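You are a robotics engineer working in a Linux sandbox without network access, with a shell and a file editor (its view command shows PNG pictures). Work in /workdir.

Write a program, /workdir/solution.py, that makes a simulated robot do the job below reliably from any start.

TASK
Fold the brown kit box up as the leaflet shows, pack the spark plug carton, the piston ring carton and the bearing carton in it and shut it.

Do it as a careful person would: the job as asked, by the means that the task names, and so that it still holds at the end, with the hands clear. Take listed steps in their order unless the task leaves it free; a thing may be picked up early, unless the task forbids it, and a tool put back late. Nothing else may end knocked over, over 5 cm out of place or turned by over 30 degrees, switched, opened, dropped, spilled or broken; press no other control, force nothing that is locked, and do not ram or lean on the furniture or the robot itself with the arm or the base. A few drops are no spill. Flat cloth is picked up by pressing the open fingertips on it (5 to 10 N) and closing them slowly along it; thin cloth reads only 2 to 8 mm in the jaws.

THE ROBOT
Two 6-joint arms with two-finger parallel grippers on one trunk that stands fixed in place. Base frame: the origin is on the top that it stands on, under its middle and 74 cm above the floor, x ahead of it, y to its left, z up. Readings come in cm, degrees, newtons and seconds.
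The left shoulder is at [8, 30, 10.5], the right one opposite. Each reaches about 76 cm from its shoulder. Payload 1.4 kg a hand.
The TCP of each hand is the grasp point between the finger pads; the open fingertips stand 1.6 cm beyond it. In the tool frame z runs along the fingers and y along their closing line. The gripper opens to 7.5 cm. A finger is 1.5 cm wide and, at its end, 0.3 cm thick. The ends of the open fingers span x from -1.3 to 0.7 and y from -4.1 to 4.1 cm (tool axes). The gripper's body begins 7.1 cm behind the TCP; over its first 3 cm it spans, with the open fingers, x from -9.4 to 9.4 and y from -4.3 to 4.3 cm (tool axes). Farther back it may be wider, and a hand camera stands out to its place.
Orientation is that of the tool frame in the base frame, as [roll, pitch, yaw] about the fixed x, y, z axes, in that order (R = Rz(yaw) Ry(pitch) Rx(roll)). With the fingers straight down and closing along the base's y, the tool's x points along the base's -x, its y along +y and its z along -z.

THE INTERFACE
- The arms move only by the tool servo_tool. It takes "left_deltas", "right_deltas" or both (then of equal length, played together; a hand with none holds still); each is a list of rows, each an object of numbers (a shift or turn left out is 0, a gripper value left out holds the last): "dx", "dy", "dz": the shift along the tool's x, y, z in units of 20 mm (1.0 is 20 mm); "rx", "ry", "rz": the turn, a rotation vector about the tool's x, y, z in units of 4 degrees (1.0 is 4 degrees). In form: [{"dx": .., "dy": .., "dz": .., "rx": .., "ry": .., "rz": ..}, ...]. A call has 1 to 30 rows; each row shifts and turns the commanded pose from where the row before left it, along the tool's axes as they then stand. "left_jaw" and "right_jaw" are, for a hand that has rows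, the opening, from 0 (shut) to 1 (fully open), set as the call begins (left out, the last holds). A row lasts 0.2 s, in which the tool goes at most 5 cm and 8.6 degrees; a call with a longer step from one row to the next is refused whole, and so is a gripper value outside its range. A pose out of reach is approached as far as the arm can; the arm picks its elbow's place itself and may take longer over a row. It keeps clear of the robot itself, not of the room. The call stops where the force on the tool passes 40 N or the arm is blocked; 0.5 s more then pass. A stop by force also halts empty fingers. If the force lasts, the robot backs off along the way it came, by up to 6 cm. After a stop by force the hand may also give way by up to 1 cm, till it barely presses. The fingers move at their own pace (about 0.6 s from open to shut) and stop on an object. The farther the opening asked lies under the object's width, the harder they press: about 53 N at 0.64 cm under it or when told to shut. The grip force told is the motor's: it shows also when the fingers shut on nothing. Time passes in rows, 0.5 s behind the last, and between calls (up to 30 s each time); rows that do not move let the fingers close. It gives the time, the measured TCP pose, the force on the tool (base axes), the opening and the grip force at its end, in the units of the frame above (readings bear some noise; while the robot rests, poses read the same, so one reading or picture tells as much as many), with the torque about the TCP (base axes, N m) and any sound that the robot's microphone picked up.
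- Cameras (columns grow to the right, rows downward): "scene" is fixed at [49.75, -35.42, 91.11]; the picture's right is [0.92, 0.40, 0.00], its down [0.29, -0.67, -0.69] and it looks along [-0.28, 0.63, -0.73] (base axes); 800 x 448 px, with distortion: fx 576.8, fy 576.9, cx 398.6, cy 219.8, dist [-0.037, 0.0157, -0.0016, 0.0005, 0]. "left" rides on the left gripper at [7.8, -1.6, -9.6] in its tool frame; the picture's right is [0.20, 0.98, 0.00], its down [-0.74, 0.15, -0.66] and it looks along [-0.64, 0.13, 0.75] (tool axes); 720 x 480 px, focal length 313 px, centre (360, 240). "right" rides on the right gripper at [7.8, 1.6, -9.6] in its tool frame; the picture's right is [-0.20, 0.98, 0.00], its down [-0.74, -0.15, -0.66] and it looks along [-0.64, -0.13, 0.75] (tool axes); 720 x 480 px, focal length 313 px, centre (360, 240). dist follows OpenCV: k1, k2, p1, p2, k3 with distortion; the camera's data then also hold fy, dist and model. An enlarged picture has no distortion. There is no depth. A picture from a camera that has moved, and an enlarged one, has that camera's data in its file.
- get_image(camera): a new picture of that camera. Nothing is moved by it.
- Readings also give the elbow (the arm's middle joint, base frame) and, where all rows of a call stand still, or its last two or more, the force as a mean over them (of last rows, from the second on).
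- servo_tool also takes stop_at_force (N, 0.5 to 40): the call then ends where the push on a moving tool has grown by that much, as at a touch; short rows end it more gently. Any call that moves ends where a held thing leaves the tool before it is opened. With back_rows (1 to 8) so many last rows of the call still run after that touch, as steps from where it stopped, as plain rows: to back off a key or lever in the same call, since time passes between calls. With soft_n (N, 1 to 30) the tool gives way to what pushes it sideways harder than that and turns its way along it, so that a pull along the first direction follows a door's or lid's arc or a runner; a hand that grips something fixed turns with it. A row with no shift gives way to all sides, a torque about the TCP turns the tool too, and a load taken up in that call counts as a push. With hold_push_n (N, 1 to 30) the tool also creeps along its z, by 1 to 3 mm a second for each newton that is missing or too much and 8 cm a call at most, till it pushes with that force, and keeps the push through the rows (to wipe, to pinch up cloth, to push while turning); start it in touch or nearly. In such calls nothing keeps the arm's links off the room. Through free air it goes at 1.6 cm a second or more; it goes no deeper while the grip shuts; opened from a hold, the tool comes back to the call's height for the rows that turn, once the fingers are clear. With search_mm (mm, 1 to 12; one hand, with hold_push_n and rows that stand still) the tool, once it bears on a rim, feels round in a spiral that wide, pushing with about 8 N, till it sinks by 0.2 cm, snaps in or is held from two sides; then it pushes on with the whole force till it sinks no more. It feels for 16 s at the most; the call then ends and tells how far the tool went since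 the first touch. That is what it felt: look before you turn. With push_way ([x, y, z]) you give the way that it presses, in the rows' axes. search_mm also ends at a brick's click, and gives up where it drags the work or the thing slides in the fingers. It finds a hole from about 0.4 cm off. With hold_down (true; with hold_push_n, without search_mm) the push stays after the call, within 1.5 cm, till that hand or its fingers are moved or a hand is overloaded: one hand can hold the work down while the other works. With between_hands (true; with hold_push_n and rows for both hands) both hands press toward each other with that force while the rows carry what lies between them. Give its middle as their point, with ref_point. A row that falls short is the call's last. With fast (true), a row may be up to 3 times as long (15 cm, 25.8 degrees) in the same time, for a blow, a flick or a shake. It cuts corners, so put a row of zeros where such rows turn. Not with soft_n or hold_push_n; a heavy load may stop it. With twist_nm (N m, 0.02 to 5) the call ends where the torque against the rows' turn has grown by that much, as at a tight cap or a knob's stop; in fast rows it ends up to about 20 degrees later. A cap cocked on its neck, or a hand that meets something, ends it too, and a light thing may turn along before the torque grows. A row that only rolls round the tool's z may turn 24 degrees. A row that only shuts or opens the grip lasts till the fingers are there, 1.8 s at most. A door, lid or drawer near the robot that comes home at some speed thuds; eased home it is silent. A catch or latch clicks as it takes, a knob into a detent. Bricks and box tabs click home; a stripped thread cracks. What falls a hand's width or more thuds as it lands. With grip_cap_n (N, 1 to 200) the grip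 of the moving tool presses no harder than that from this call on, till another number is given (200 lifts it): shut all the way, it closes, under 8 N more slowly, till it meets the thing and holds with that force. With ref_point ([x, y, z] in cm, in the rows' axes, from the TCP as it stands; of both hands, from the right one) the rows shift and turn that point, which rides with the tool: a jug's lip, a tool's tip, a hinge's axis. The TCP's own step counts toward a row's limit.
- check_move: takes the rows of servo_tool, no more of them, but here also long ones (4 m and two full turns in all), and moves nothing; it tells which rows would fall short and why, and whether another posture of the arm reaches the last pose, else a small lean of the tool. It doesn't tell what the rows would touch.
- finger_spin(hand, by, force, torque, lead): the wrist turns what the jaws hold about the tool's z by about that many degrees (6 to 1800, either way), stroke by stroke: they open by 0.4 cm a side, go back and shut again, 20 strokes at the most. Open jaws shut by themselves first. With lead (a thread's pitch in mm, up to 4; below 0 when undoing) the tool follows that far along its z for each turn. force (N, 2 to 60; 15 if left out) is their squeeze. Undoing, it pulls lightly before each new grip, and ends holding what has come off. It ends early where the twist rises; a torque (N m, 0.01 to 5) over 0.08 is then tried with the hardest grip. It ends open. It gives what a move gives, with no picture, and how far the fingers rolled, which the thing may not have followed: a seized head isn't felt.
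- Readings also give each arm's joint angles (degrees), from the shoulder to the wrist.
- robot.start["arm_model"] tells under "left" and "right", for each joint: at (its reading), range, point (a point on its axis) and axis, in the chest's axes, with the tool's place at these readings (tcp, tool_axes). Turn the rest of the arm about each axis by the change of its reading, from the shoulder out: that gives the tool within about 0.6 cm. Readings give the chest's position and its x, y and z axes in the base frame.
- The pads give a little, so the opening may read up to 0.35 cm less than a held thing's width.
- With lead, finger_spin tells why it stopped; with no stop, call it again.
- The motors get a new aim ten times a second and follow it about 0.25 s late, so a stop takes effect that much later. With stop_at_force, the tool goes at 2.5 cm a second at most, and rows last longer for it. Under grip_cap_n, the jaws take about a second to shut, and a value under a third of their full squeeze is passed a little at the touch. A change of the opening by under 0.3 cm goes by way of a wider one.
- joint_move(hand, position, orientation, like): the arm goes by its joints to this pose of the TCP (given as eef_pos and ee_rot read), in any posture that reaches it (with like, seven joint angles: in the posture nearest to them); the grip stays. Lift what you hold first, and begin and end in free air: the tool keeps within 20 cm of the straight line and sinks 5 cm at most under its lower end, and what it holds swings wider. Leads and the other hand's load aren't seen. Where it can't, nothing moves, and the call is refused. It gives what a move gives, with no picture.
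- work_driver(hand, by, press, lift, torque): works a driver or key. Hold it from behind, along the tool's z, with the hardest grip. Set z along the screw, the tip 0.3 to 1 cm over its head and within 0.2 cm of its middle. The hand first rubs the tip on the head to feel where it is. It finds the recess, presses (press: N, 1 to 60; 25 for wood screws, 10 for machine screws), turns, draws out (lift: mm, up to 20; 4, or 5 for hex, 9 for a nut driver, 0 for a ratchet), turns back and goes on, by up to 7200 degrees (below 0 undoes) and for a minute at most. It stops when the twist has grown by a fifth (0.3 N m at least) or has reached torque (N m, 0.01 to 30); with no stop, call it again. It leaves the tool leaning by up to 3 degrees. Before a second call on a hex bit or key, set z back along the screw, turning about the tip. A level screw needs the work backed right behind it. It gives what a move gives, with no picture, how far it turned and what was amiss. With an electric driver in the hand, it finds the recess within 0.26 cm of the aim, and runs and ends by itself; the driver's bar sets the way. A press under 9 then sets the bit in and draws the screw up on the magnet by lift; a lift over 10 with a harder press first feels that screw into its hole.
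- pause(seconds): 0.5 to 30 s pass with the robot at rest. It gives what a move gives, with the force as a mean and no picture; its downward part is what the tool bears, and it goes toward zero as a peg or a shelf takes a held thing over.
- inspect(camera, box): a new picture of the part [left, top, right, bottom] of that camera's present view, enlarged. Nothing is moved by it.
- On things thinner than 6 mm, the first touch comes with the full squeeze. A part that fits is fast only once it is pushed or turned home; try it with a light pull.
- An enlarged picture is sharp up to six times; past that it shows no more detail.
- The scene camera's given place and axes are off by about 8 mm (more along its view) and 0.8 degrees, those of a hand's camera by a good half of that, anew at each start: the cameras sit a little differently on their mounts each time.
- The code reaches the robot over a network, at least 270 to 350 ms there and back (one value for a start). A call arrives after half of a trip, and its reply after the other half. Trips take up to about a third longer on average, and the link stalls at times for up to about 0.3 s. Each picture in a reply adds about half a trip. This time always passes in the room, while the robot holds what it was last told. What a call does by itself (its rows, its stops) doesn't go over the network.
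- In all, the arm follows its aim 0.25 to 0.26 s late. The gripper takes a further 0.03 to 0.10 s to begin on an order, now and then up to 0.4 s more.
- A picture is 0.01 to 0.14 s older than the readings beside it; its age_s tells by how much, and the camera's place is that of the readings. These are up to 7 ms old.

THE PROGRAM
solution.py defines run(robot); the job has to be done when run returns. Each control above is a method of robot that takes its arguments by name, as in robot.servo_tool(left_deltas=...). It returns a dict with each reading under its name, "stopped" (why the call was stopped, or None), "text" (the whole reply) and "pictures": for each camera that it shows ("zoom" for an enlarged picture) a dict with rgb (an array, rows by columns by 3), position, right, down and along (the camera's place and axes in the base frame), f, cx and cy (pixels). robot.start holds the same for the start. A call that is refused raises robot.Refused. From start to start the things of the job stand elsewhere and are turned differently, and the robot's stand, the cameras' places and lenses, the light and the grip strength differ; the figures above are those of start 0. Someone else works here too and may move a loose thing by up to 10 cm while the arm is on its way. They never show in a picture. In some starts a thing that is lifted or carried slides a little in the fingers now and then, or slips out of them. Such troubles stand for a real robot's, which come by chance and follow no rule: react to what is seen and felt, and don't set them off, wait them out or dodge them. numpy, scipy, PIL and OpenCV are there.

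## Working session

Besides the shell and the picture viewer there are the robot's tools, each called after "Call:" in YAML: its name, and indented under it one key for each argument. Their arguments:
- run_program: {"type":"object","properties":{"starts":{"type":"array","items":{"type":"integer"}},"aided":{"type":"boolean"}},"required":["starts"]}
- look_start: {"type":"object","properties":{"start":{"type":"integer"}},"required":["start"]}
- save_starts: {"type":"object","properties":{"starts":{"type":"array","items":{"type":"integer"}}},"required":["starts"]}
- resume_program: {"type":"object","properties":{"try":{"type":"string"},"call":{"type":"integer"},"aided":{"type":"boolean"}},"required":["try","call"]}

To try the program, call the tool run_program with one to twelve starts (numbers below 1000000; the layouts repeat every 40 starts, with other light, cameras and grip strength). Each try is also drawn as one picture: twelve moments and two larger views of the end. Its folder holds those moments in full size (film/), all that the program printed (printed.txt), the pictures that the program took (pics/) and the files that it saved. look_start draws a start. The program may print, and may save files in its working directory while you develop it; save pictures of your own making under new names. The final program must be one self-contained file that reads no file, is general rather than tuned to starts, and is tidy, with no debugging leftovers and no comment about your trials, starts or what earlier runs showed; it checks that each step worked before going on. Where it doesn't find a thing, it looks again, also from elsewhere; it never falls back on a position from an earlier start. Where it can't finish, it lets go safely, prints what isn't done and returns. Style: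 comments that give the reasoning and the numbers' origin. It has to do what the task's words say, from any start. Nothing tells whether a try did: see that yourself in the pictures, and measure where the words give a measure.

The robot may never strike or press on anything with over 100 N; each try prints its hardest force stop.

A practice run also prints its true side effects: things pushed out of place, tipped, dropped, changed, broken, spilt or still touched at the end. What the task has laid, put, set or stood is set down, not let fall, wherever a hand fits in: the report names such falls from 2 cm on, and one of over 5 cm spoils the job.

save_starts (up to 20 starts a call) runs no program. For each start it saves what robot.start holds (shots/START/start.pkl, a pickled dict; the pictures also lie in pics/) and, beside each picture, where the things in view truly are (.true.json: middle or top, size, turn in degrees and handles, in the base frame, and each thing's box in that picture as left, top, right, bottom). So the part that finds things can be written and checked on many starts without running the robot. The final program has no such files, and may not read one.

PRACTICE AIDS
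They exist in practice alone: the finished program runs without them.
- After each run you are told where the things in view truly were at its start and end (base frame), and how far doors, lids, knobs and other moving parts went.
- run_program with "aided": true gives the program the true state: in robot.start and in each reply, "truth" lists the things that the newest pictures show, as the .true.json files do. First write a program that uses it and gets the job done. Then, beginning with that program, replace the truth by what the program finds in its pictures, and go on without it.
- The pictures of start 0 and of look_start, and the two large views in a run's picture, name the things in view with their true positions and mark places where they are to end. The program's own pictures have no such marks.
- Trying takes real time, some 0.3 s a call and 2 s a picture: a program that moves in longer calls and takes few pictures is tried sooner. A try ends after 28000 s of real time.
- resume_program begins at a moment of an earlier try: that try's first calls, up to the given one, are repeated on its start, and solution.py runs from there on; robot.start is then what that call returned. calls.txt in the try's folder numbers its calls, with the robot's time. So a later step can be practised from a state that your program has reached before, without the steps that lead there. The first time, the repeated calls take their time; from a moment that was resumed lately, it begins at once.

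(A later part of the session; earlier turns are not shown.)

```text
truly, parts that move: brown kit box inner wall turns from 90 (shut) to 0 (open) degrees: -0 at the start, -0.2 to 109.4 on the way, 90.5 at the end; brown kit box wall top turns from 90 (shut) to 0 (open) degrees: -0 at the start, -0.6 to 99.3 on the way, 88.9 at the end; brown kit box front wall turns from 90 (shut) to 0 (open) degrees: -0 at the start, -0.3 to 90.6 on the way, 89.5 at the end; brown kit box left front ear turns from 90 (shut) to 0 (open) degrees: -0 at the start, -43.8 to 164.3 on the way, 89.6 at the end; brown kit box right front ear turns from 90 (shut) to 0 (open) degrees: -0 at the start, -50.9 to 157.6 on the way, 89.6 at the end; brown kit box left side turns from 90 (shut) to 0 (open) degrees: -0 at the start, -0 to 152.3 on the way, 91.4 at the end; brown kit box right side turns from 90 (shut) to 0 (open) degrees: -0 at the start, -0 to 154.2 on the way, 91.3 at the end; brown kit box back wall turns from 90 (shut) to 0 (open) degrees: -0 at the start, -1.1 to 90.5 on the way, 88.2 at the end

start 202: the program ran to its end; ended at 1896 s after 742 calls; force stops 0; side effects: none; picture: runs/068_start202/film.png
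truly, at the start (base frame, cm): brown kit box middle [20.4, -7.3, 0.2], turned 59.0 degrees; spark plug carton middle [26.6, 15.8, 1.5], turned 155.0 degrees; brown kit box inside top [20.3, -7.3, 0.3], turned 59.0 degrees; piston ring carton middle [29.9, 22.9, 1.3], turned 155.0 degrees; bearing carton middle [33.5, 30.5, 1.4], turned 155.0 degrees; spares tray middle [30.1, 23.2, 0.5], turned 155.0 degrees; brown kit box inner wall middle [33.7, -15.3, 0.2], turned to -0.0 degrees (shut 90.0, open 0.0); brown kit box wall top middle [31.2, -13.8, 0.2], turned to -0.0 degrees (shut 90.0, open 0.0); brown kit box left front ear middle [22.5, -22.4, 0.2], turned to -0.0 degrees (shut 90.0, open 0.0); brown kit box front wall middle [28.6, -12.3, 0.2], turned to -0.0 degrees (shut 90.0, open 0.0); brown kit box left side middle [14.3, -17.5, 0.2], turned to -0.0 degrees (shut 90.0, open 0.0); brown kit box right front ear middle [34.6, -2.1, 0.2], turned to -0.0 degrees (shut 90.0, open 0.0); brown kit box right side middle [26.5, 2.8, 0.2], turned to -0.0 degrees (shut 90.0, open 0.0); brown kit box right back ear middle [18.3, 7.7, 0.2], turned to 0.0 degrees (shut 90.0, open 0.0); brown kit box right lid wing middle [9.6, 11.5, 0.2], turned to 0.0 degrees (shut 90.0, open 0.0); brown kit box left back ear middle [6.2, -12.6, 0.2], turned to 0.0 degrees (shut 90.0, open 0.0)
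truly, at the end (base frame, cm): brown kit box middle [31.1, -6.1, 0.2], turned -166.0 degrees; spares tray middle [30.7, 22.3, 0.5], turned 152.0 degrees; brown kit box back wall middle [32.8, -12.9, 2.8], turned to 87.8 degrees (shut 90.0, open 0.0); brown kit box lid middle [31.3, -6.8, 5.1], turned to 95.1 degrees (shut 90.0, open 0.0); brown kit box right side middle [22.3, -8.3, 2.8], turned to 91.3 degrees (shut 90.0, open 0.0); brown kit box left side middle [39.9, -3.9, 2.8], turned to 91.4 degrees (shut 90.0, open 0.0); brown kit box wall top middle [29.5, 0.3, 5.5], turned to 90.7 degrees (shut 90.0, open 0.0); brown kit box front wall middle [29.4, 0.6, 2.8], turned to 89.5 degrees (shut 90.0, open 0.0); brown kit box lid flap middle [29.7, -0.5, 2.6], turned to 84.7 degrees (shut 90.0, open 0.0)
truly, parts that move: brown kit box inner wall turns from 90 (shut) to 0 (open) degrees: -0 at the start, -0.1 to 111.6 on the way, 88.5 at the end; brown kit box wall top turns from 90 (shut) to 0 (open) degrees: -0 at the start, -1.7 to 102.2 on the way, 90.7 at the end; brown kit box left front ear turns from 90 (shut) to 0 (open) degrees: -0 at the start, -45.3 to 164 on the way, 89.6 at the end; brown kit box front wall turns from 90 (shut) to 0 (open) degrees: -0 at the start, -0.2 to 90.6 on the way, 89.5 at the end; brown kit box left side turns from 90 (shut) to 0 (open) degrees: -0 at the start, -0 to 152.7 on the way, 91.4 at the end; brown kit box right front ear turns from 90 (shut) to 0 (open) degrees: -0 at the start, -38.8 to 159.8 on the way, 89.6 at the end; brown kit box right side turns from 90 (shut) to 0 (open) degrees: -0 at the start, -0 to 151.1 on the way, 91.3 at the end; brown kit box right back ear turns from 90 (shut) to 0 (open) degrees: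 0 at the start, -39.2 to 160.6 on the way, 90.5 at the end

start 204: the program ran to its end; ended at 1886 s after 711 calls; force stops 0; side effects: none; picture: runs/068_start204/film.png
truly, at the start (base frame, cm): brown kit box middle [24.2, -35.2, 0.2], turned 97.0 degrees; spark plug carton middle [34.7, 1.5, 1.5], turned -110.0 degrees; brown kit box inside top [24.0, -35.2, 0.3], turned 97.0 degrees; piston ring carton middle [27.4, 4.2, 1.3], turned -110.0 degrees; bearing carton middle [19.5, 7.0, 1.4], turned -110.0 degrees; brown kit box inner wall middle [39.5, -33.2, 0.2], turned to -0.0 degrees (shut 90.0, open 0.0); brown kit box wall top middle [36.6, -33.6, 0.2], turned to -0.0 degrees (shut 90.0, open 0.0); brown kit box front wall middle [33.7, -34.0, 0.2], turned to -0.0 degrees (shut 90.0, open 0.0); brown kit box right front ear middle [32.1, -22.3, 0.2], turned to -0.0 degrees (shut 90.0, open 0.0); brown kit box left front ear middle [35.1, -45.7, 0.2], turned to -0.0 degrees (shut 90.0, open 0.0); brown kit box right side middle [22.7, -23.4, 0.2], turned to -0.0 degrees (shut 90.0, open 0.0); brown kit box left side middle [25.6, -46.9, 0.2], turned to -0.0 degrees (shut 90.0, open 0.0); brown kit box back wall middle [14.7, -36.3, 0.2], turned to -0.0 degrees (shut 90.0, open 0.0); brown kit box right back ear middle [13.3, -24.6, 0.2], turned to 0.0 degrees (shut 90.0, open 0.0); spares tray middle [27.0, 4.3, 0.5], turned -110.0 degrees; brown kit box left back ear middle [16.2, -48.0, 0.2], turned to 0.0 degrees (shut 90.0, open 0.0)
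truly, at the end (base frame, cm): brown kit box back wall middle [36.9, -26.2, 2.8], turned to 87.8 degrees (shut 90.0, open 0.0); brown kit box lid middle [34.8, -20.3, 5.2], turned to 94.7 degrees (shut 90.0, open 0.0); brown kit box right side middle [26.0, -22.7, 2.8], turned to 91.3 degrees (shut 90.0, open 0.0); brown kit box left lid wing middle [42.7, -17.1, 3.2], turned to 93.1 degrees (shut 90.0, open 0.0); brown kit box wall top middle [32.2, -13.4, 5.5], turned to 90.1 degrees (shut 90.0, open 0.0); brown kit box left side middle [43.1, -16.4, 2.8], turned to 89.9 degrees (shut 90.0, open 0.0); brown kit box front wall middle [32.1, -13.1, 2.8], turned to 89.5 degrees (shut 90.0, open 0.0); spares tray middle [27.4, 3.4, 0.5], turned -110.0 degrees
truly, parts that move: brown kit box inner wall turns from 90 (shut) to 0 (open) degrees: -0 at the start, -0.3 to 105.7 on the way, 89.2 at the end; brown kit box wall top turns from 90 (shut) to 0 (open) degrees: -0 at the start, -0.2 to 109.1 on the way, 90.1 at the end; brown kit box front wall turns from 90 (shut) to 0 (open) degrees: -0 at the start, -0.2 to 90.7 on the way, 89.5 at the end; brown kit box right front ear turns from 90 (shut) to 0 (open) degrees: -0 at the start, -46.8 to 155.7 on the way, 89.6 at the end; brown kit box left front ear turns from 90 (shut) to 0 (open) degrees: -0 at the start, -44.5 to 168.1 on the way, 89.6 at the end; brown kit box right side turns from 90 (shut) to 0 (open) degrees: -0 at the start, -0 to 153.1 on the way, 91.3 at the end; brown kit box left side turns from 90 (shut) to 0 (open) degrees: -0 at the start, -0 to 152.5 on the way, 89.9 at the end; brown kit box back wall turns from 90 (shut) to 0 (open) degrees: -0 at the start, -1 to 90.6 on the way, 87.8 at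 the end
Backing off: the box is no longer where it was

start 206: the program ran to its end; ended at 1855 s after 712 calls; force stops 0; side effects: none; picture: runs/068_start206/film.png
truly, at the start (base frame, cm): brown kit box middle [25.6, -36.6, 0.2], turned 63.0 degrees; spark plug carton middle [17.2, -5.1, 1.5], turned 174.0 degrees; brown kit box inside top [25.4, -36.5, 0.3], turned 63.0 degrees; piston ring carton middle [18.0, 2.6, 1.3], turned 174.0 degrees; bearing carton middle [18.9, 11.0, 1.4], turned 174.0 degrees; brown kit box right front ear middle [39.4, -30.4, 0.2], turned to -0.0 degrees (shut 90.0, open 0.0); brown kit box right side middle [30.9, -26.1, 0.2], turned to -0.0 degrees (shut 90.0, open 0.0); brown kit box front wall middle [34.1, -41.0, 0.2], turned to -0.0 degrees (shut 90.0, open 0.0); brown kit box wall top middle [36.8, -42.3, 0.2], turned to -0.0 degrees (shut 90.0, open 0.0); brown kit box inner wall middle [39.4, -43.7, 0.2], turned to -0.0 degrees (shut 90.0, open 0.0); brown kit box right back ear middle [22.5, -21.8, 0.2], turned to 0.0 degrees (shut 90.0, open 0.0); brown kit box back wall middle [17.0, -32.3, 0.2], turned to -0.0 degrees (shut 90.0, open 0.0); brown kit box left front ear middle [28.7, -51.4, 0.2], turned to -0.0 degrees (shut 90.0, open 0.0); brown kit box left side middle [20.2, -47.2, 0.2], turned to -0.0 degrees (shut 90.0, open 0.0); brown kit box right lid wing middle [13.5, -18.5, 0.2], turned to 0.0 degrees (shut 90.0, open 0.0); brown kit box lid middle [9.0, -28.2, 0.2], turned to -0.0 degrees (shut 90.0, open 0.0)
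truly, at the end (base frame, cm): brown kit box back wall middle [36.9, -26.2, 2.8], turned to 87.8 degrees (shut 90.0, open 0.0); brown kit box lid middle [33.8, -20.7, 5.2], turned to 94.5 degrees (shut 90.0, open 0.0); brown kit box right side middle [25.5, -24.6, 2.8], turned to 91.3 degrees (shut 90.0, open 0.0); brown kit box wall top middle [30.2, -14.4, 5.5], turned to 87.6 degrees (shut 90.0, open 0.0); brown kit box left lid wing middle [41.2, -16.3, 3.2], turned to 93.1 degrees (shut 90.0, open 0.0); brown kit box inner wall middle [30.4, -14.7, 2.9], turned to 91.6 degrees (shut 90.0, open 0.0); brown kit box front wall middle [30.0, -14.1, 2.8], turned to 89.5 degrees (shut 90.0, open 0.0); brown kit box left side middle [41.4, -15.6, 2.8], turned to 90.0 degrees (shut 90.0, open 0.0); spares tray middle [18.4, 3.3, 0.5], turned 174.0 degrees
truly, parts that move: brown kit box right front ear turns from 90 (shut) to 0 (open) degrees: -0 at the start, -42.1 to 162.3 on the way, 89.6 at the end; brown kit box right side turns from 90 (shut) to 0 (open) degrees: -0 at the start, -0 to 151.9 on the way, 91.3 at the end; brown kit box front wall turns from 90 (shut) to 0 (open) degrees: -0 at the start, -0.3 to 90.7 on the way, 89.5 at the end; brown kit box wall top turns from 90 (shut) to 0 (open) degrees: -0 at the start, -1 to 95.4 on the way, 87.6 at the end; brown kit box inner wall turns from 90 (shut) to 0 (open) degrees: -0 at the start, -0.3 to 109.9 on the way, 91.6 at the end; brown kit box right back ear turns from 90 (shut) to 0 (open) degrees: 0 at the start, -42.5 to 159.8 on the way, 89.8 at the end; brown kit box back wall turns from 90 (shut) to 0 (open) degrees: -0 at the start, -1.2 to 90.5 on the way, 87.8 at the end; brown kit box left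 front ear turns from 90 (shut) to 0 (open) degrees: -0 at the start, -44.7 to 163.7 on the way, 89.6 at the end

start 207: the program ran to its end; ended at 1938 s after 766 calls; force stops 0; side effects: none; picture: runs/068_start207/film.png
truly, at the start (base frame, cm): brown kit box middle [15.9, 6.9, 0.2], turned -94.0 degrees; spark plug carton middle [22.6, -18.7, 1.5], turned 7.0 degrees; brown kit box inside top [16.1, 6.9, 0.3], turned -94.0 degrees; piston ring carton middle [23.6, -26.5, 1.3], turned 7.0 degrees; bearing carton middle [24.6, -34.8, 1.4], turned 7.0 degrees; brown kit box left lid wing middle [35.6, 16.2, 0.2], turned to 0.0 degrees (shut 90.0, open 0.0); spares tray middle [23.6, -26.9, 0.5], turned 7.0 degrees; red work t-shirt middle [56.8, 39.7, 4.4], its own corners (two of the hem, then the upper outer ends) [[66.2, 40.5, 0.4], [55.8, 37.8, 0.2], [64.9, 52.6, 1.2], [63.7, 33.8, 0.1]], the middle of its top edge [45.8, 42.9, 0.4], 12% lying open; brown kit box left back ear middle [26.3, 18.0, 0.2], turned to 0.0 degrees (shut 90.0, open 0.0); blue work shorts middle [56.6, -40.1, 3.4], its own corners (two of the hem, then the upper outer ends) [[61.2, -41.1, 0.1], [60.3, -28.2, 0.1], [49.9, -28.3, 0.5], [47.3, -43.1, 0.2]], the middle of its top edge [54.6, -32.5, 0.1], 18% lying open; brown kit box lid middle [34.5, 5.5, 0.2], turned to -0.0 degrees (shut 90.0, open 0.0); brown kit box lid flap middle [43.1, 4.9, 0.2], turned to 0.0 degrees (shut 90.0, open 0.0); brown kit box left side middle [16.8, 18.7, 0.2], turned to -0.0 degrees (shut 90.0, open 0.0); brown kit box right lid wing middle [34.0, -5.1, 0.2], turned to 0.0 degrees (shut 90.0, open 0.0); brown kit box back wall middle [25.5, 6.2, 0.2], turned to -0.0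 degrees (shut 90.0, open 0.0); brown kit box right back ear middle [24.5, -5.6, 0.2], turned to 0.0 degrees (shut 90.0, open 0.0)
truly, at the end (base frame, cm): brown kit box middle [30.7, -0.7, 0.2], turned -13.0 degrees; brown kit box inside top [30.7, -0.5, 0.3], turned -13.0 degrees; spares tray middle [22.8, -27.4, 0.5], turned 10.0 degrees; red work t-shirt middle [56.8, 39.7, 4.4], its own corners (two of the hem, then the upper outer ends) [[66.2, 40.5, 0.4], [55.8, 37.8, 0.2], [64.9, 52.6, 1.2], [63.7, 33.8, 0.1]], the middle of its top edge [45.8, 42.9, 0.4], 12% lying open; blue work shorts middle [56.6, -40.1, 3.4], its own corners (two of the hem, then the upper outer ends) [[61.2, -41.1, 0.1], [60.3, -28.2, 0.1], [49.9, -28.3, 0.5], [47.3, -43.1, 0.2]], the middle of its top edge [54.6, -32.5, 0.1], 18% lying open; brown kit box wall top middle [29.2, -7.1, 5.5], turned to 86.6 degrees (shut 90.0, open 0.0); brown kit box front wall middle [29.2, -7.4, 2.8], turned to 89.5 degrees (shut 90.0, open 0.0); brown kit box inner wall middle [29.3, -6.7, 2.9], turned to 92.6 degrees (shut 90.0, open 0.0); brown kit box back wall middle [32.3, 6.2, 2.8], turned to 87.7 degrees (shut 90.0, open 0.0); brown kit box lid flap middle [29.4, -6.3, 2.9], turned to 86.1 degrees (shut 90.0, open 0.0); brown kit box right side middle [39.6, -2.7, 2.8], turned to 89.6 degrees (shut 90.0, open 0.0); brown kit box right lid wing middle [39.2, -2.2, 3.3], turned to 93.0 degrees (shut 90.0, open 0.0); brown kit box lid middle [30.9, 0.0, 5.3], turned to 93.7 degrees (shut 90.0, open 0.0); brown kit box left lid wing middle [22.4, 1.7, 3.3], turned to 91.5 degrees (shut 90.0, open 0.0); brown kit box left side middle [21.8, 1.4, 2.8], turned to 91.4 degrees (shut 90.0, open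 0.0); box folding leaflet middle [58.4, 2.5, 13.3], turned -97.0 degrees
truly, parts that move: brown kit box left lid wing turns from 90 (shut) to 0 (open) degrees: 0 at the start, 0 to 156.1 on the way, 91.5 at the end; brown kit box left back ear turns from 90 (shut) to 0 (open) degrees: 0 at the start, -44.1 to 162.6 on the way, 89.9 at the end; brown kit box lid turns from 90 (shut) to 0 (open) degrees: -0 at the start, -1 to 93.7 on the way, 93.7 at the end; brown kit box lid flap turns from 90 (shut) to 0 (open) degrees: 0 at the start, 0 to 115.1 on the way, 86.1 at the end; brown kit box left side turns from 90 (shut) to 0 (open) degrees: -0 at the start, -0 to 152.3 on the way, 91.4 at the end; brown kit box right lid wing turns from 90 (shut) to 0 (open) degrees: 0 at the start, 0 to 158.4 on the way, 93 at the end; brown kit box back wall turns from 90 (shut) to 0 (open) degrees: -0 at the start, -1 to 90.6 on the way, 87.7 at the end; brown kit box right back ear turns from 90 (shut) to 0 (open) degrees: 0 at the start, -44.8 to 163.1 on the way, 89.5 at the end

start 211: the program ran to its end; ended at 1950 s after 742 calls; force stops 0; side effects: none; picture: runs/068_start211/film.png
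truly, at the start (base frame, cm): brown kit box middle [26.5, -38.1, 0.2], turned -160.0 degrees; spark plug carton middle [18.8, 11.4, 1.5], turned 53.0 degrees; brown kit box inside top [26.6, -38.3, 0.3], turned -160.0 degrees; piston ring carton middle [25.1, 6.7, 1.3], turned 53.0 degrees; bearing carton middle [31.8, 1.7, 1.4], turned 53.0 degrees; brown kit box left side middle [37.6, -34.0, 0.2], turned to -0.0 degrees (shut 90.0, open 0.0); brown kit box left front ear middle [34.3, -25.1, 0.2], turned to -0.0 degrees (shut 90.0, open 0.0); brown kit box left back ear middle [40.9, -43.0, 0.2], turned to 0.0 degrees (shut 90.0, open 0.0); brown kit box front wall middle [23.2, -29.1, 0.2], turned to -0.0 degrees (shut 90.0, open 0.0); brown kit box wall top middle [22.2, -26.3, 0.2], turned to -0.0 degrees (shut 90.0, open 0.0); brown kit box inner wall middle [21.2, -23.6, 0.2], turned to 0.0 degrees (shut 90.0, open 0.0); brown kit box back wall middle [29.9, -47.1, 0.2], turned to -0.0 degrees (shut 90.0, open 0.0); brown kit box left lid wing middle [43.1, -52.2, 0.2], turned to 0.0 degrees (shut 90.0, open 0.0); spares tray middle [25.4, 6.4, 0.5], turned 53.0 degrees; brown kit box lid middle [33.0, -55.6, 0.2], turned to 0.0 degrees (shut 90.0, open 0.0); brown kit box right side middle [15.5, -42.2, 0.2], turned to -0.0 degrees (shut 90.0, open 0.0)
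truly, at the end (base frame, cm): brown kit box inside top [34.5, -21.1, 0.3], turned -151.0 degrees; brown kit box back wall middle [37.8, -27.1, 2.8], turned to 87.8 degrees (shut 90.0, open 0.0); brown kit box right lid wing middle [27.1, -25.6, 3.2], turned to 91.7 degrees (shut 90.0, open 0.0); brown kit box lid middle [34.7, -21.6, 5.2], turned to 94.6 degrees (shut 90.0, open 0.0); brown kit box right side middle [26.4, -25.4, 2.8], turned to 91.3 degrees (shut 90.0, open 0.0); brown kit box wall top middle [31.2, -15.2, 5.4], turned to 93.9 degrees (shut 90.0, open 0.0); brown kit box inner wall middle [31.3, -15.5, 2.8], turned to 85.4 degrees (shut 90.0, open 0.0); brown kit box left lid wing middle [42.1, -17.2, 3.2], turned to 92.7 degrees (shut 90.0, open 0.0); brown kit box front wall middle [31.0, -14.9, 2.8], turned to 89.5 degrees (shut 90.0, open 0.0); brown kit box left side middle [42.3, -16.6, 2.8], turned to 91.4 degrees (shut 90.0, open 0.0); spares tray middle [25.2, 5.9, 0.5], turned 53.0 degrees
truly, parts that move: brown kit box left side turns from 90 (shut) to 0 (open) degrees: -0 at the start, -0 to 152.9 on the way, 91.4 at the end; brown kit box left front ear turns from 90 (shut) to 0 (open) degrees: -0 at the start, -45.9 to 161.3 on the way, 89.6 at the end; brown kit box left back ear turns from 90 (shut) to 0 (open) degrees: 0 at the start, -46.3 to 166.9 on the way, 90.8 at the end; brown kit box front wall turns from 90 (shut) to 0 (open) degrees: -0 at the start, -0.2 to 90.8 on the way, 89.5 at the end; brown kit box wall top turns from 90 (shut) to 0 (open) degrees: -0 at the start, -0 to 108.3 on the way, 93.9 at the end; brown kit box inner wall turns from 90 (shut) to 0 (open) degrees: 0 at the start, -0.4 to 110.3 on the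 way, 85.4 at the end; brown kit box back wall turns from 90 (shut) to 0 (open) degrees: -0 at the start, -1 to 90.6 on the way, 87.8 at the end; brown kit box left lid wing turns from 90 (shut) to 0 (open) degrees: 0 at the start, 0 to 158.4 on the way, 92.7 at the end

start 214: the program ran to its end; ended at 2024 s after 751 calls; force stops 1, the hardest at 40 N; side effects: none; picture: runs/068_start214/film.png
truly, at the start (base frame, cm): brown kit box middle [18.1, 47.0, 0.2], turned -12.0 degrees; brown kit box inside top [18.1, 47.1, 0.3], turned -12.0 degrees; piston ring carton middle [21.3, 6.6, 1.3], turned -3.0 degrees; bearing carton middle [20.8, -1.8, 1.4], turned -3.0 degrees; brown kit box right front ear middle [27.6, 35.2, 0.2], turned to -0.0 degrees (shut 90.0, open 0.0); brown kit box right side middle [29.6, 44.5, 0.2], turned to -0.0 degrees (shut 90.0, open 0.0); box folding leaflet middle [58.6, 44.4, 13.3], turned -89.0 degrees; brown kit box wall top middle [15.4, 34.7, 0.2], turned to -0.0 degrees (shut 90.0, open 0.0); brown kit box front wall middle [16.1, 37.6, 0.2], turned to -0.0 degrees (shut 90.0, open 0.0); brown kit box inner wall middle [14.8, 31.8, 0.2], turned to 0.0 degrees (shut 90.0, open 0.0); brown kit box right back ear middle [31.6, 53.8, 0.2], turned to 0.0 degrees (shut 90.0, open 0.0); spares tray middle [21.2, 6.2, 0.5], turned -3.0 degrees; blue work shorts middle [56.6, -0.1, 3.4], its own corners (two of the hem, then the upper outer ends) [[61.2, -1.1, 0.1], [60.3, 11.8, 0.1], [49.9, 11.7, 0.5], [47.3, -3.1, 0.2]], the middle of its top edge [54.6, 7.5, 0.1], 18% lying open; brown kit box back wall middle [20.0, 56.3, 0.2], turned to -0.0 degrees (shut 90.0, open 0.0); brown kit box right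 lid wing middle [32.4, 63.3, 0.2], turned to 0.0 degrees (shut 90.0, open 0.0); brown kit box left front ear middle [4.5, 40.1, 0.2], turned to -0.0 degrees (shut 90.0, open 0.0)
truly, at the end (base frame, cm): brown kit box lid middle [38.0, 28.1, 5.2], turned to 94.2 degrees (shut 90.0, open 0.0); brown kit box left lid wing middle [30.9, 33.1, 3.2], turned to 91.8 degrees (shut 90.0, open 0.0); brown kit box left side middle [30.3, 33.0, 2.8], turned to 91.4 degrees (shut 90.0, open 0.0); brown kit box back wall middle [41.8, 33.2, 2.8], turned to 87.8 degrees (shut 90.0, open 0.0); brown kit box wall top middle [33.7, 22.2, 5.4], turned to 93.5 degrees (shut 90.0, open 0.0); brown kit box lid flap middle [34.2, 22.9, 2.8], turned to 85.6 degrees (shut 90.0, open 0.0); brown kit box inner wall middle [33.9, 22.5, 2.8], turned to 85.7 degrees (shut 90.0, open 0.0); brown kit box front wall middle [33.5, 22.0, 2.8], turned to 89.5 degrees (shut 90.0, open 0.0); brown kit box right side middle [44.9, 22.1, 2.8], turned to 90.0 degrees (shut 90.0, open 0.0); box folding leaflet middle [58.6, 44.4, 13.3], turned -89.0 degrees; spares tray middle [21.0, 6.5, 0.5], turned -4.0 degrees; blue work shorts middle [56.6, -0.1, 3.4], its own corners (two of the hem, then the upper outer ends) [[61.2, -1.1, 0.1], [60.3, 11.8, 0.1], [49.9, 11.7, 0.5], [47.3, -3.1, 0.2]], the middle of its top edge [54.6, 7.5, 0.1], 18% lying open
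truly, parts that move: brown kit box right front ear turns from 90 (shut) to 0 (open) degrees: -0 at the start, -47.3 to 159.3 on the way, 89.6 at the end; brown kit box right side turns from 90 (shut) to 0 (open) degrees: -0 at the start, -0.1 to 153.3 on the way, 90 at the end; brown kit box wall top turns from 90 (shut) to 0 (open) degrees: -0 at the start, -0 to 105.1 on the way, 93.5 at the end; brown kit box front wall turns from 90 (shut) to 0 (open) degrees: -0 at the start, -0.2 to 90.6 on the way, 89.5 at the end; brown kit box inner wall turns from 90 (shut) to 0 (open) degrees: 0 at the start, -0.2 to 109.9 on the way, 85.7 at the end; brown kit box right back ear turns from 90 (shut) to 0 (open) degrees: 0 at the start, -47.6 to 166.3 on the way, 89.9 at the end; brown kit box back wall turns from 90 (shut) to 0 (open) degrees: -0 at the start, -1.1 to 90.5 on the way, 87.8 at the end; brown kit box right lid wing turns from 90 (shut) to 0 (open) degrees: 0 at the start, 0 to 158.6 on the way, 92.8 at the end
Backing off: stopped in row 11 (right hand): the force on the tool passed its limit at 40 N (the readings are from after the stop); the commanded pose is now the measured one

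start 219: the program ran to its end; ended at 1982 s after 773 calls; force stops 2, the hardest at 40 N; side effects: none; picture: runs/068_start219/film.png
truly, at the start (base frame, cm): brown kit box middle [25.7, -0.6, 0.2], turned -164.0 degrees; spark plug carton middle [25.4, 29.3, 1.5], turned -170.0 degrees; brown kit box inside top [25.7, -0.8, 0.3], turned -164.0 degrees; piston ring carton middle [24.1, 37.0, 1.3], turned -170.0 degrees; bearing carton middle [22.6, 45.3, 1.4], turned -170.0 degrees; brown kit box lid flap middle [33.3, -26.8, 0.2], turned to 0.0 degrees (shut 90.0, open 0.0); brown kit box left lid wing middle [41.2, -15.8, 0.2], turned to 0.0 degrees (shut 90.0, open 0.0); brown kit box lid middle [30.9, -18.5, 0.2], turned to 0.0 degrees (shut 90.0, open 0.0); spares tray middle [24.0, 37.4, 0.5], turned -170.0 degrees; brown kit box left front ear middle [34.3, 11.8, 0.2], turned to -0.0 degrees (shut 90.0, open 0.0); brown kit box right lid wing middle [20.7, -21.8, 0.2], turned to 0.0 degrees (shut 90.0, open 0.0); brown kit box back wall middle [28.4, -9.8, 0.2], turned to -0.0 degrees (shut 90.0, open 0.0); brown kit box left back ear middle [39.7, -6.5, 0.2], turned to 0.0 degrees (shut 90.0, open 0.0); brown kit box inner wall middle [21.3, 14.3, 0.2], turned to 0.0 degrees (shut 90.0, open 0.0); brown kit box wall top middle [22.2, 11.4, 0.2], turned to -0.0 degrees (shut 90.0, open 0.0); brown kit box front wall middle [23.0, 8.6, 0.2], turned to -0.0 degrees (shut 90.0, open 0.0)
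truly, at the end (base frame, cm): brown kit box middle [28.2, 8.1, 0.2], turned -164.0 degrees; spares tray middle [24.0, 37.4, 0.5], turned -170.0 degrees; brown kit box wall top middle [26.4, 14.4, 5.4], turned to 93.8 degrees (shut 90.0, open 0.0); brown kit box front wall middle [26.3, 14.7, 2.8], turned to 89.5 degrees (shut 90.0, open 0.0); brown kit box inner wall middle [26.5, 14.0, 2.8], turned to 85.4 degrees (shut 90.0, open 0.0); brown kit box lid flap middle [26.6, 13.6, 2.7], turned to 85.0 degrees (shut 90.0, open 0.0); brown kit box left side middle [36.9, 10.5, 2.8], turned to 91.4 degrees (shut 90.0, open 0.0); brown kit box left lid wing middle [36.6, 9.9, 3.2], turned to 93.4 degrees (shut 90.0, open 0.0); brown kit box lid middle [28.4, 7.4, 5.2], turned to 94.8 degrees (shut 90.0, open 0.0); brown kit box left back ear middle [35.9, 3.4, 2.7], turned to 90.0 degrees (shut 90.0, open 0.0); brown kit box right lid wing middle [20.0, 5.3, 3.2], turned to 91.0 degrees (shut 90.0, open 0.0); brown kit box right side middle [19.4, 5.6, 2.8], turned to 91.1 degrees (shut 90.0, open 0.0); brown kit box back wall middle [30.1, 1.3, 2.8], turned to 87.8 degrees (shut 90.0, open 0.0); brown kit box right back ear middle [24.0, 0.1, 2.7], turned to 90.0 degrees (shut 90.0, open 0.0)
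truly, parts that move: brown kit box lid flap turns from 90 (shut) to 0 (open) degrees: 0 at the start, 0 to 114.5 on the way, 85 at the end; brown kit box left lid wing turns from 90 (shut) to 0 (open) degrees: 0 at the start, 0 to 158.9 on the way, 93.4 at the end; brown kit box lid turns from 90 (shut) to 0 (open) degrees: 0 at the start, -1.6 to 94.8 on the way, 94.8 at the end; brown kit box left front ear turns from 90 (shut) to 0 (open) degrees: -0 at the start, -47.8 to 162.8 on the way, 89.6 at the end; brown kit box right lid wing turns from 90 (shut) to 0 (open) degrees: 0 at the start, 0 to 155 on the way, 91 at the end; brown kit box back wall turns from 90 (shut) to 0 (open) degrees: -0 at the start, -1 to 90.5 on the way, 87.8 at the end; brown kit box left back ear turns from 90 (shut) to 0 (open) degrees: 0 at the start, -48.2 to 164 on the way, 90 at the end; brown kit box inner wall turns from 90 (shut) to 0 (open) degrees: 0 at the start, -0.4 to 110 on the way, 85.4 at the end
Backing off: stopped in row 6 (left hand): the force on the tool passed its limit at 40 N (the readings are from after the stop); the commanded pose is now the measured one
Backing off: stopped in row 11 (left hand): the force on the tool passed its limit at 40 N (the readings are from after the stop); the commanded pose is now the measured one

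start 224: the program ran to its end; ended at 1943 s after 788 calls; force stops 1, the hardest at 40 N; side effects: none; picture: runs/068_start224/film.png
truly, at the start (base frame, cm): brown kit box middle [16.4, 4.1, 0.2], turned -114.0 degrees; brown kit box inside top [16.5, 4.1, 0.3], turned -114.0 degrees; piston ring carton middle [27.2, -24.5, 1.3], turned 80.0 degrees; bearing carton middle [35.5, -25.9, 1.4], turned 80.0 degrees; spares tray middle [27.6, -24.5, 0.5], turned 80.0 degrees; blue work shorts middle [56.6, -30.1, 3.4], its own corners (two of the hem, then the upper outer ends) [[61.2, -31.1, 0.1], [60.3, -18.2, 0.1], [49.9, -18.3, 0.5], [47.3, -33.1, 0.2]], the middle of its top edge [54.6, -22.5, 0.1], 18% lying open; brown kit box right lid wing middle [29.4, -13.3, 0.2], turned to 0.0 degrees (shut 90.0, open 0.0); brown kit box left back ear middle [29.8, 11.1, 0.2], turned to 0.0 degrees (shut 90.0, open 0.0); box folding leaflet middle [58.2, 11.7, 13.3], turned -97.0 degrees; brown kit box left lid wing middle [38.0, 6.3, 0.2], turned to 0.0 degrees (shut 90.0, open 0.0); brown kit box lid flap middle [41.3, -6.8, 0.2], turned to 0.0 degrees (shut 90.0, open 0.0); brown kit box left side middle [21.1, 14.9, 0.2], turned to -0.0 degrees (shut 90.0, open 0.0); red work t-shirt middle [56.8, 49.7, 4.4], its own corners (two of the hem, then the upper outer ends) [[66.2, 50.5, 0.4], [55.8, 47.8, 0.2], [64.9, 62.6, 1.2], [63.7, 43.8, 0.1]], the middle of its top edge [45.8, 52.9, 0.4], 12% lying open; brown kit box lid middle [33.4, -3.4, 0.2], turned to -0.0 degrees (shut 90.0, open 0.0); brown kit box right back ear middle [20.3, -10.5, 0.2], turned to 0.0 degrees (shut 90.0, open 0.0); brown kit box left front ear middle [12.4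, 18.7, 0.2], turned to -0.0 degrees (shut 90.0, open 0.0)
truly, at the end (base frame, cm): brown kit box inside top [30.0, -6.6, 0.3], turned -12.0 degrees; spares tray middle [27.6, -24.8, 0.5], turned 80.0 degrees; brown kit box wall top middle [28.6, -13.3, 5.4], turned to 92.2 degrees (shut 90.0, open 0.0); blue work shorts middle [56.6, -30.1, 3.4], its own corners (two of the hem, then the upper outer ends) [[61.2, -31.1, 0.1], [60.3, -18.2, 0.1], [49.9, -18.3, 0.5], [47.3, -33.1, 0.2]], the middle of its top edge [54.6, -22.5, 0.1], 18% lying open; brown kit box front wall middle [28.5, -13.6, 2.8], turned to 89.5 degrees (shut 90.0, open 0.0); brown kit box inner wall middle [28.6, -12.9, 2.8], turned to 87.1 degrees (shut 90.0, open 0.0); brown kit box lid flap middle [28.7, -12.4, 2.7], turned to 85.5 degrees (shut 90.0, open 0.0); red work t-shirt middle [56.8, 49.7, 4.4], its own corners (two of the hem, then the upper outer ends) [[66.2, 50.5, 0.4], [55.8, 47.8, 0.2], [64.9, 62.6, 1.2], [63.7, 43.8, 0.1]], the middle of its top edge [45.8, 52.9, 0.4], 12% lying open; brown kit box right side middle [38.9, -8.7, 2.8], turned to 90.0 degrees (shut 90.0, open 0.0); brown kit box lid middle [30.1, -6.1, 5.2], turned to 94.3 degrees (shut 90.0, open 0.0); box folding leaflet middle [58.2, 11.7, 13.3], turned -97.0 degrees; brown kit box left lid wing middle [21.6, -4.5, 3.2], turned to 91.5 degrees (shut 90.0, open 0.0); brown kit box left side middle [21.1, -4.9, 2.8], turned to 91.4 degrees (shut 90.0, open 0.0); brown kit box back wall middle [31.4, 0.1, 2.8], turned to 87.9 degrees (shut 90.0, open 0.0)
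truly, parts that move: brown kit box right lid wing turns from 90 (shut) to 0 (open) degrees: 0 at the start, 0 to 158 on the way, 92.6 at the end; brown kit box left back ear turns from 90 (shut) to 0 (open) degrees: 0 at the start, -44.9 to 160.4 on the way, 91.4 at the end; brown kit box left lid wing turns from 90 (shut) to 0 (open) degrees: 0 at the start, 0 to 155.9 on the way, 91.5 at the end; brown kit box lid flap turns from 90 (shut) to 0 (open) degrees: 0 at the start, 0 to 112.9 on the way, 85.5 at the end; brown kit box left side turns from 90 (shut) to 0 (open) degrees: -0 at the start, -0 to 152.5 on the way, 91.4 at the end; brown kit box lid turns from 90 (shut) to 0 (open) degrees: -0 at the start, -1.5 to 94.3 on the way, 94.3 at the end; brown kit box right back ear turns from 90 (shut) to 0 (open) degrees: 0 at the start, -45.7 to 169 on the way, 96.5 at the end; brown kit box left front ear turns from 90 (shut) to 0 (open) degrees: -0 at the start, -44.5 to 159.1 on the way, 89.6 at the end
Backing off: stopped in row 12 (left hand): the force on the tool passed its limit at 40 N (the readings are from after the stop); the commanded pose is now the measured one

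start 228: the program ran to its end; ended at 2026 s after 793 calls; force stops 2, the hardest at 40 N; side effects: none; picture: runs/068_start228/film.png
truly, at the start (base frame, cm): brown kit box middle [21.7, -38.6, 0.2], turned -175.0 degrees; spark plug carton middle [21.4, -0.6, 1.5], turned -159.0 degrees; brown kit box inside top [21.7, -38.8, 0.3], turned -175.0 degrees; piston ring carton middle [18.6, 6.6, 1.3], turned -159.0 degrees; bearing carton middle [15.5, 14.5, 1.4], turned -159.0 degrees; brown kit box left front ear middle [32.6, -28.1, 0.2], turned to -0.0 degrees (shut 90.0, open 0.0); brown kit box left side middle [33.4, -37.6, 0.2], turned to -0.0 degrees (shut 90.0, open 0.0); brown kit box left back ear middle [34.3, -47.1, 0.2], turned to 0.0 degrees (shut 90.0, open 0.0); brown kit box front wall middle [20.8, -29.1, 0.2], turned to -0.0 degrees (shut 90.0, open 0.0); brown kit box wall top middle [20.6, -26.1, 0.2], turned to -0.0 degrees (shut 90.0, open 0.0); brown kit box inner wall middle [20.3, -23.2, 0.2], turned to 0.0 degrees (shut 90.0, open 0.0); brown kit box back wall middle [22.5, -48.2, 0.2], turned to -0.0 degrees (shut 90.0, open 0.0); brown kit box left lid wing middle [34.0, -56.6, 0.2], turned to 0.0 degrees (shut 90.0, open 0.0); brown kit box right front ear middle [9.1, -30.2, 0.2], turned to -0.0 degrees (shut 90.0, open 0.0); spares tray middle [18.4, 7.0, 0.5], turned -159.0 degrees; brown kit box right side middle [9.9, -39.7, 0.2], turned to -0.0 degrees (shut 90.0, open 0.0)
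truly, at the end (base frame, cm): brown kit box middle [33.3, -16.0, 0.2], turned -160.0 degrees; brown kit box back wall middle [35.6, -22.6, 2.8], turned to 87.8 degrees (shut 90.0, open 0.0); brown kit box lid middle [33.5, -16.7, 5.2], turned to 94.1 degrees (shut 90.0, open 0.0); brown kit box right lid wing middle [25.3, -19.4, 3.3], turned to 91.7 degrees (shut 90.0, open 0.0); brown kit box right side middle [24.7, -19.1, 2.8], turned to 91.3 degrees (shut 90.0, open 0.0); brown kit box left side middle [41.8, -13.0, 2.8], turned to 91.4 degrees (shut 90.0, open 0.0); brown kit box wall top middle [31.0, -9.8, 5.5], turned to 88.4 degrees (shut 90.0, open 0.0); brown kit box lid flap middle [31.3, -10.6, 2.8], turned to 85.7 degrees (shut 90.0, open 0.0); brown kit box inner wall middle [31.2, -10.2, 2.9], turned to 90.8 degrees (shut 90.0, open 0.0); brown kit box front wall middle [30.9, -9.5, 2.8], turned to 89.5 degrees (shut 90.0, open 0.0); spares tray middle [18.5, 6.8, 0.5], turned -159.0 degrees
truly, parts that move: brown kit box left front ear turns from 90 (shut) to 0 (open) degrees: -0 at the start, -47.1 to 165.2 on the way, 89.6 at the end; brown kit box left side turns from 90 (shut) to 0 (open) degrees: -0 at the start, -0 to 153.2 on the way, 91.4 at the end; brown kit box left back ear turns from 90 (shut) to 0 (open) degrees: 0 at the start, -47.4 to 164.8 on the way, 90.7 at the end; brown kit box front wall turns from 90 (shut) to 0 (open) degrees: -0 at the start, -0.2 to 90.7 on the way, 89.5 at the end; brown kit box wall top turns from 90 (shut) to 0 (open) degrees: -0 at the start, -0.8 to 99 on the way, 88.4 at the end; brown kit box inner wall turns from 90 (shut) to 0 (open) degrees: 0 at the start, -0.1 to 110.9 on the way, 90.8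 at the end; brown kit box back wall turns from 90 (shut) to 0 (open) degrees: -0 at the start, -1.1 to 90.6 on the way, 87.8 at the end; brown kit box left lid wing turns from 90 (shut) to 0 (open) degrees: 0 at the start, 0 to 158.1 on the way, 92.5 at the end
Backing off: stopped in row 16 (right hand): the force on the tool passed its limit at 40 N (the readings are from after the stop); the commanded pose is now the measured one
Backing off: stopped in row 13 (right hand): the force on the tool passed its limit at 40 N (the readings are from after the stop); the commanded pose is now the measured one
```

```bash
cd /workdir && python3 pk.py 068 2>&1 | tail -3; cat pk.py
```

```text
# pk.py RUN: montage of the last picture of each start that shows all three cartons
from tv import *
ims=[]
for d in sorted(glob.glob('runs/%03d_*'%int(sys.argv[1]))):
    g={h:grey(d,h) for h in HANDS}
    for f in sorted(glob.glob(d+'/pics/*t.png'),key=lambda f:-int(f.split('/')[-1].split('_')[0]))[:60]:
        v=view(f,g[f[:-4].split('_')[-1]]); near=v.on_bench()
        if min(((v.shows(c)>.9)*near).sum() for c in ('blue','green'))>700: break
    im=cv2.imread(f); cv2.putText(im,d[-3:]+' '+f.split('/')[-1][:-4],(5,470),0,1.3,(0,255,255),3); ims.append(im)
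ims+=[ims[0]*0]*(-len(ims)%4)
cv2.imwrite('v/a.png',cv2.resize(np.vstack([np.hstack(ims[i:i+4]) for i in range(0,len(ims),4)]),None,fx=.45,fy=.45,interpolation=cv2.INTER_AREA))
```

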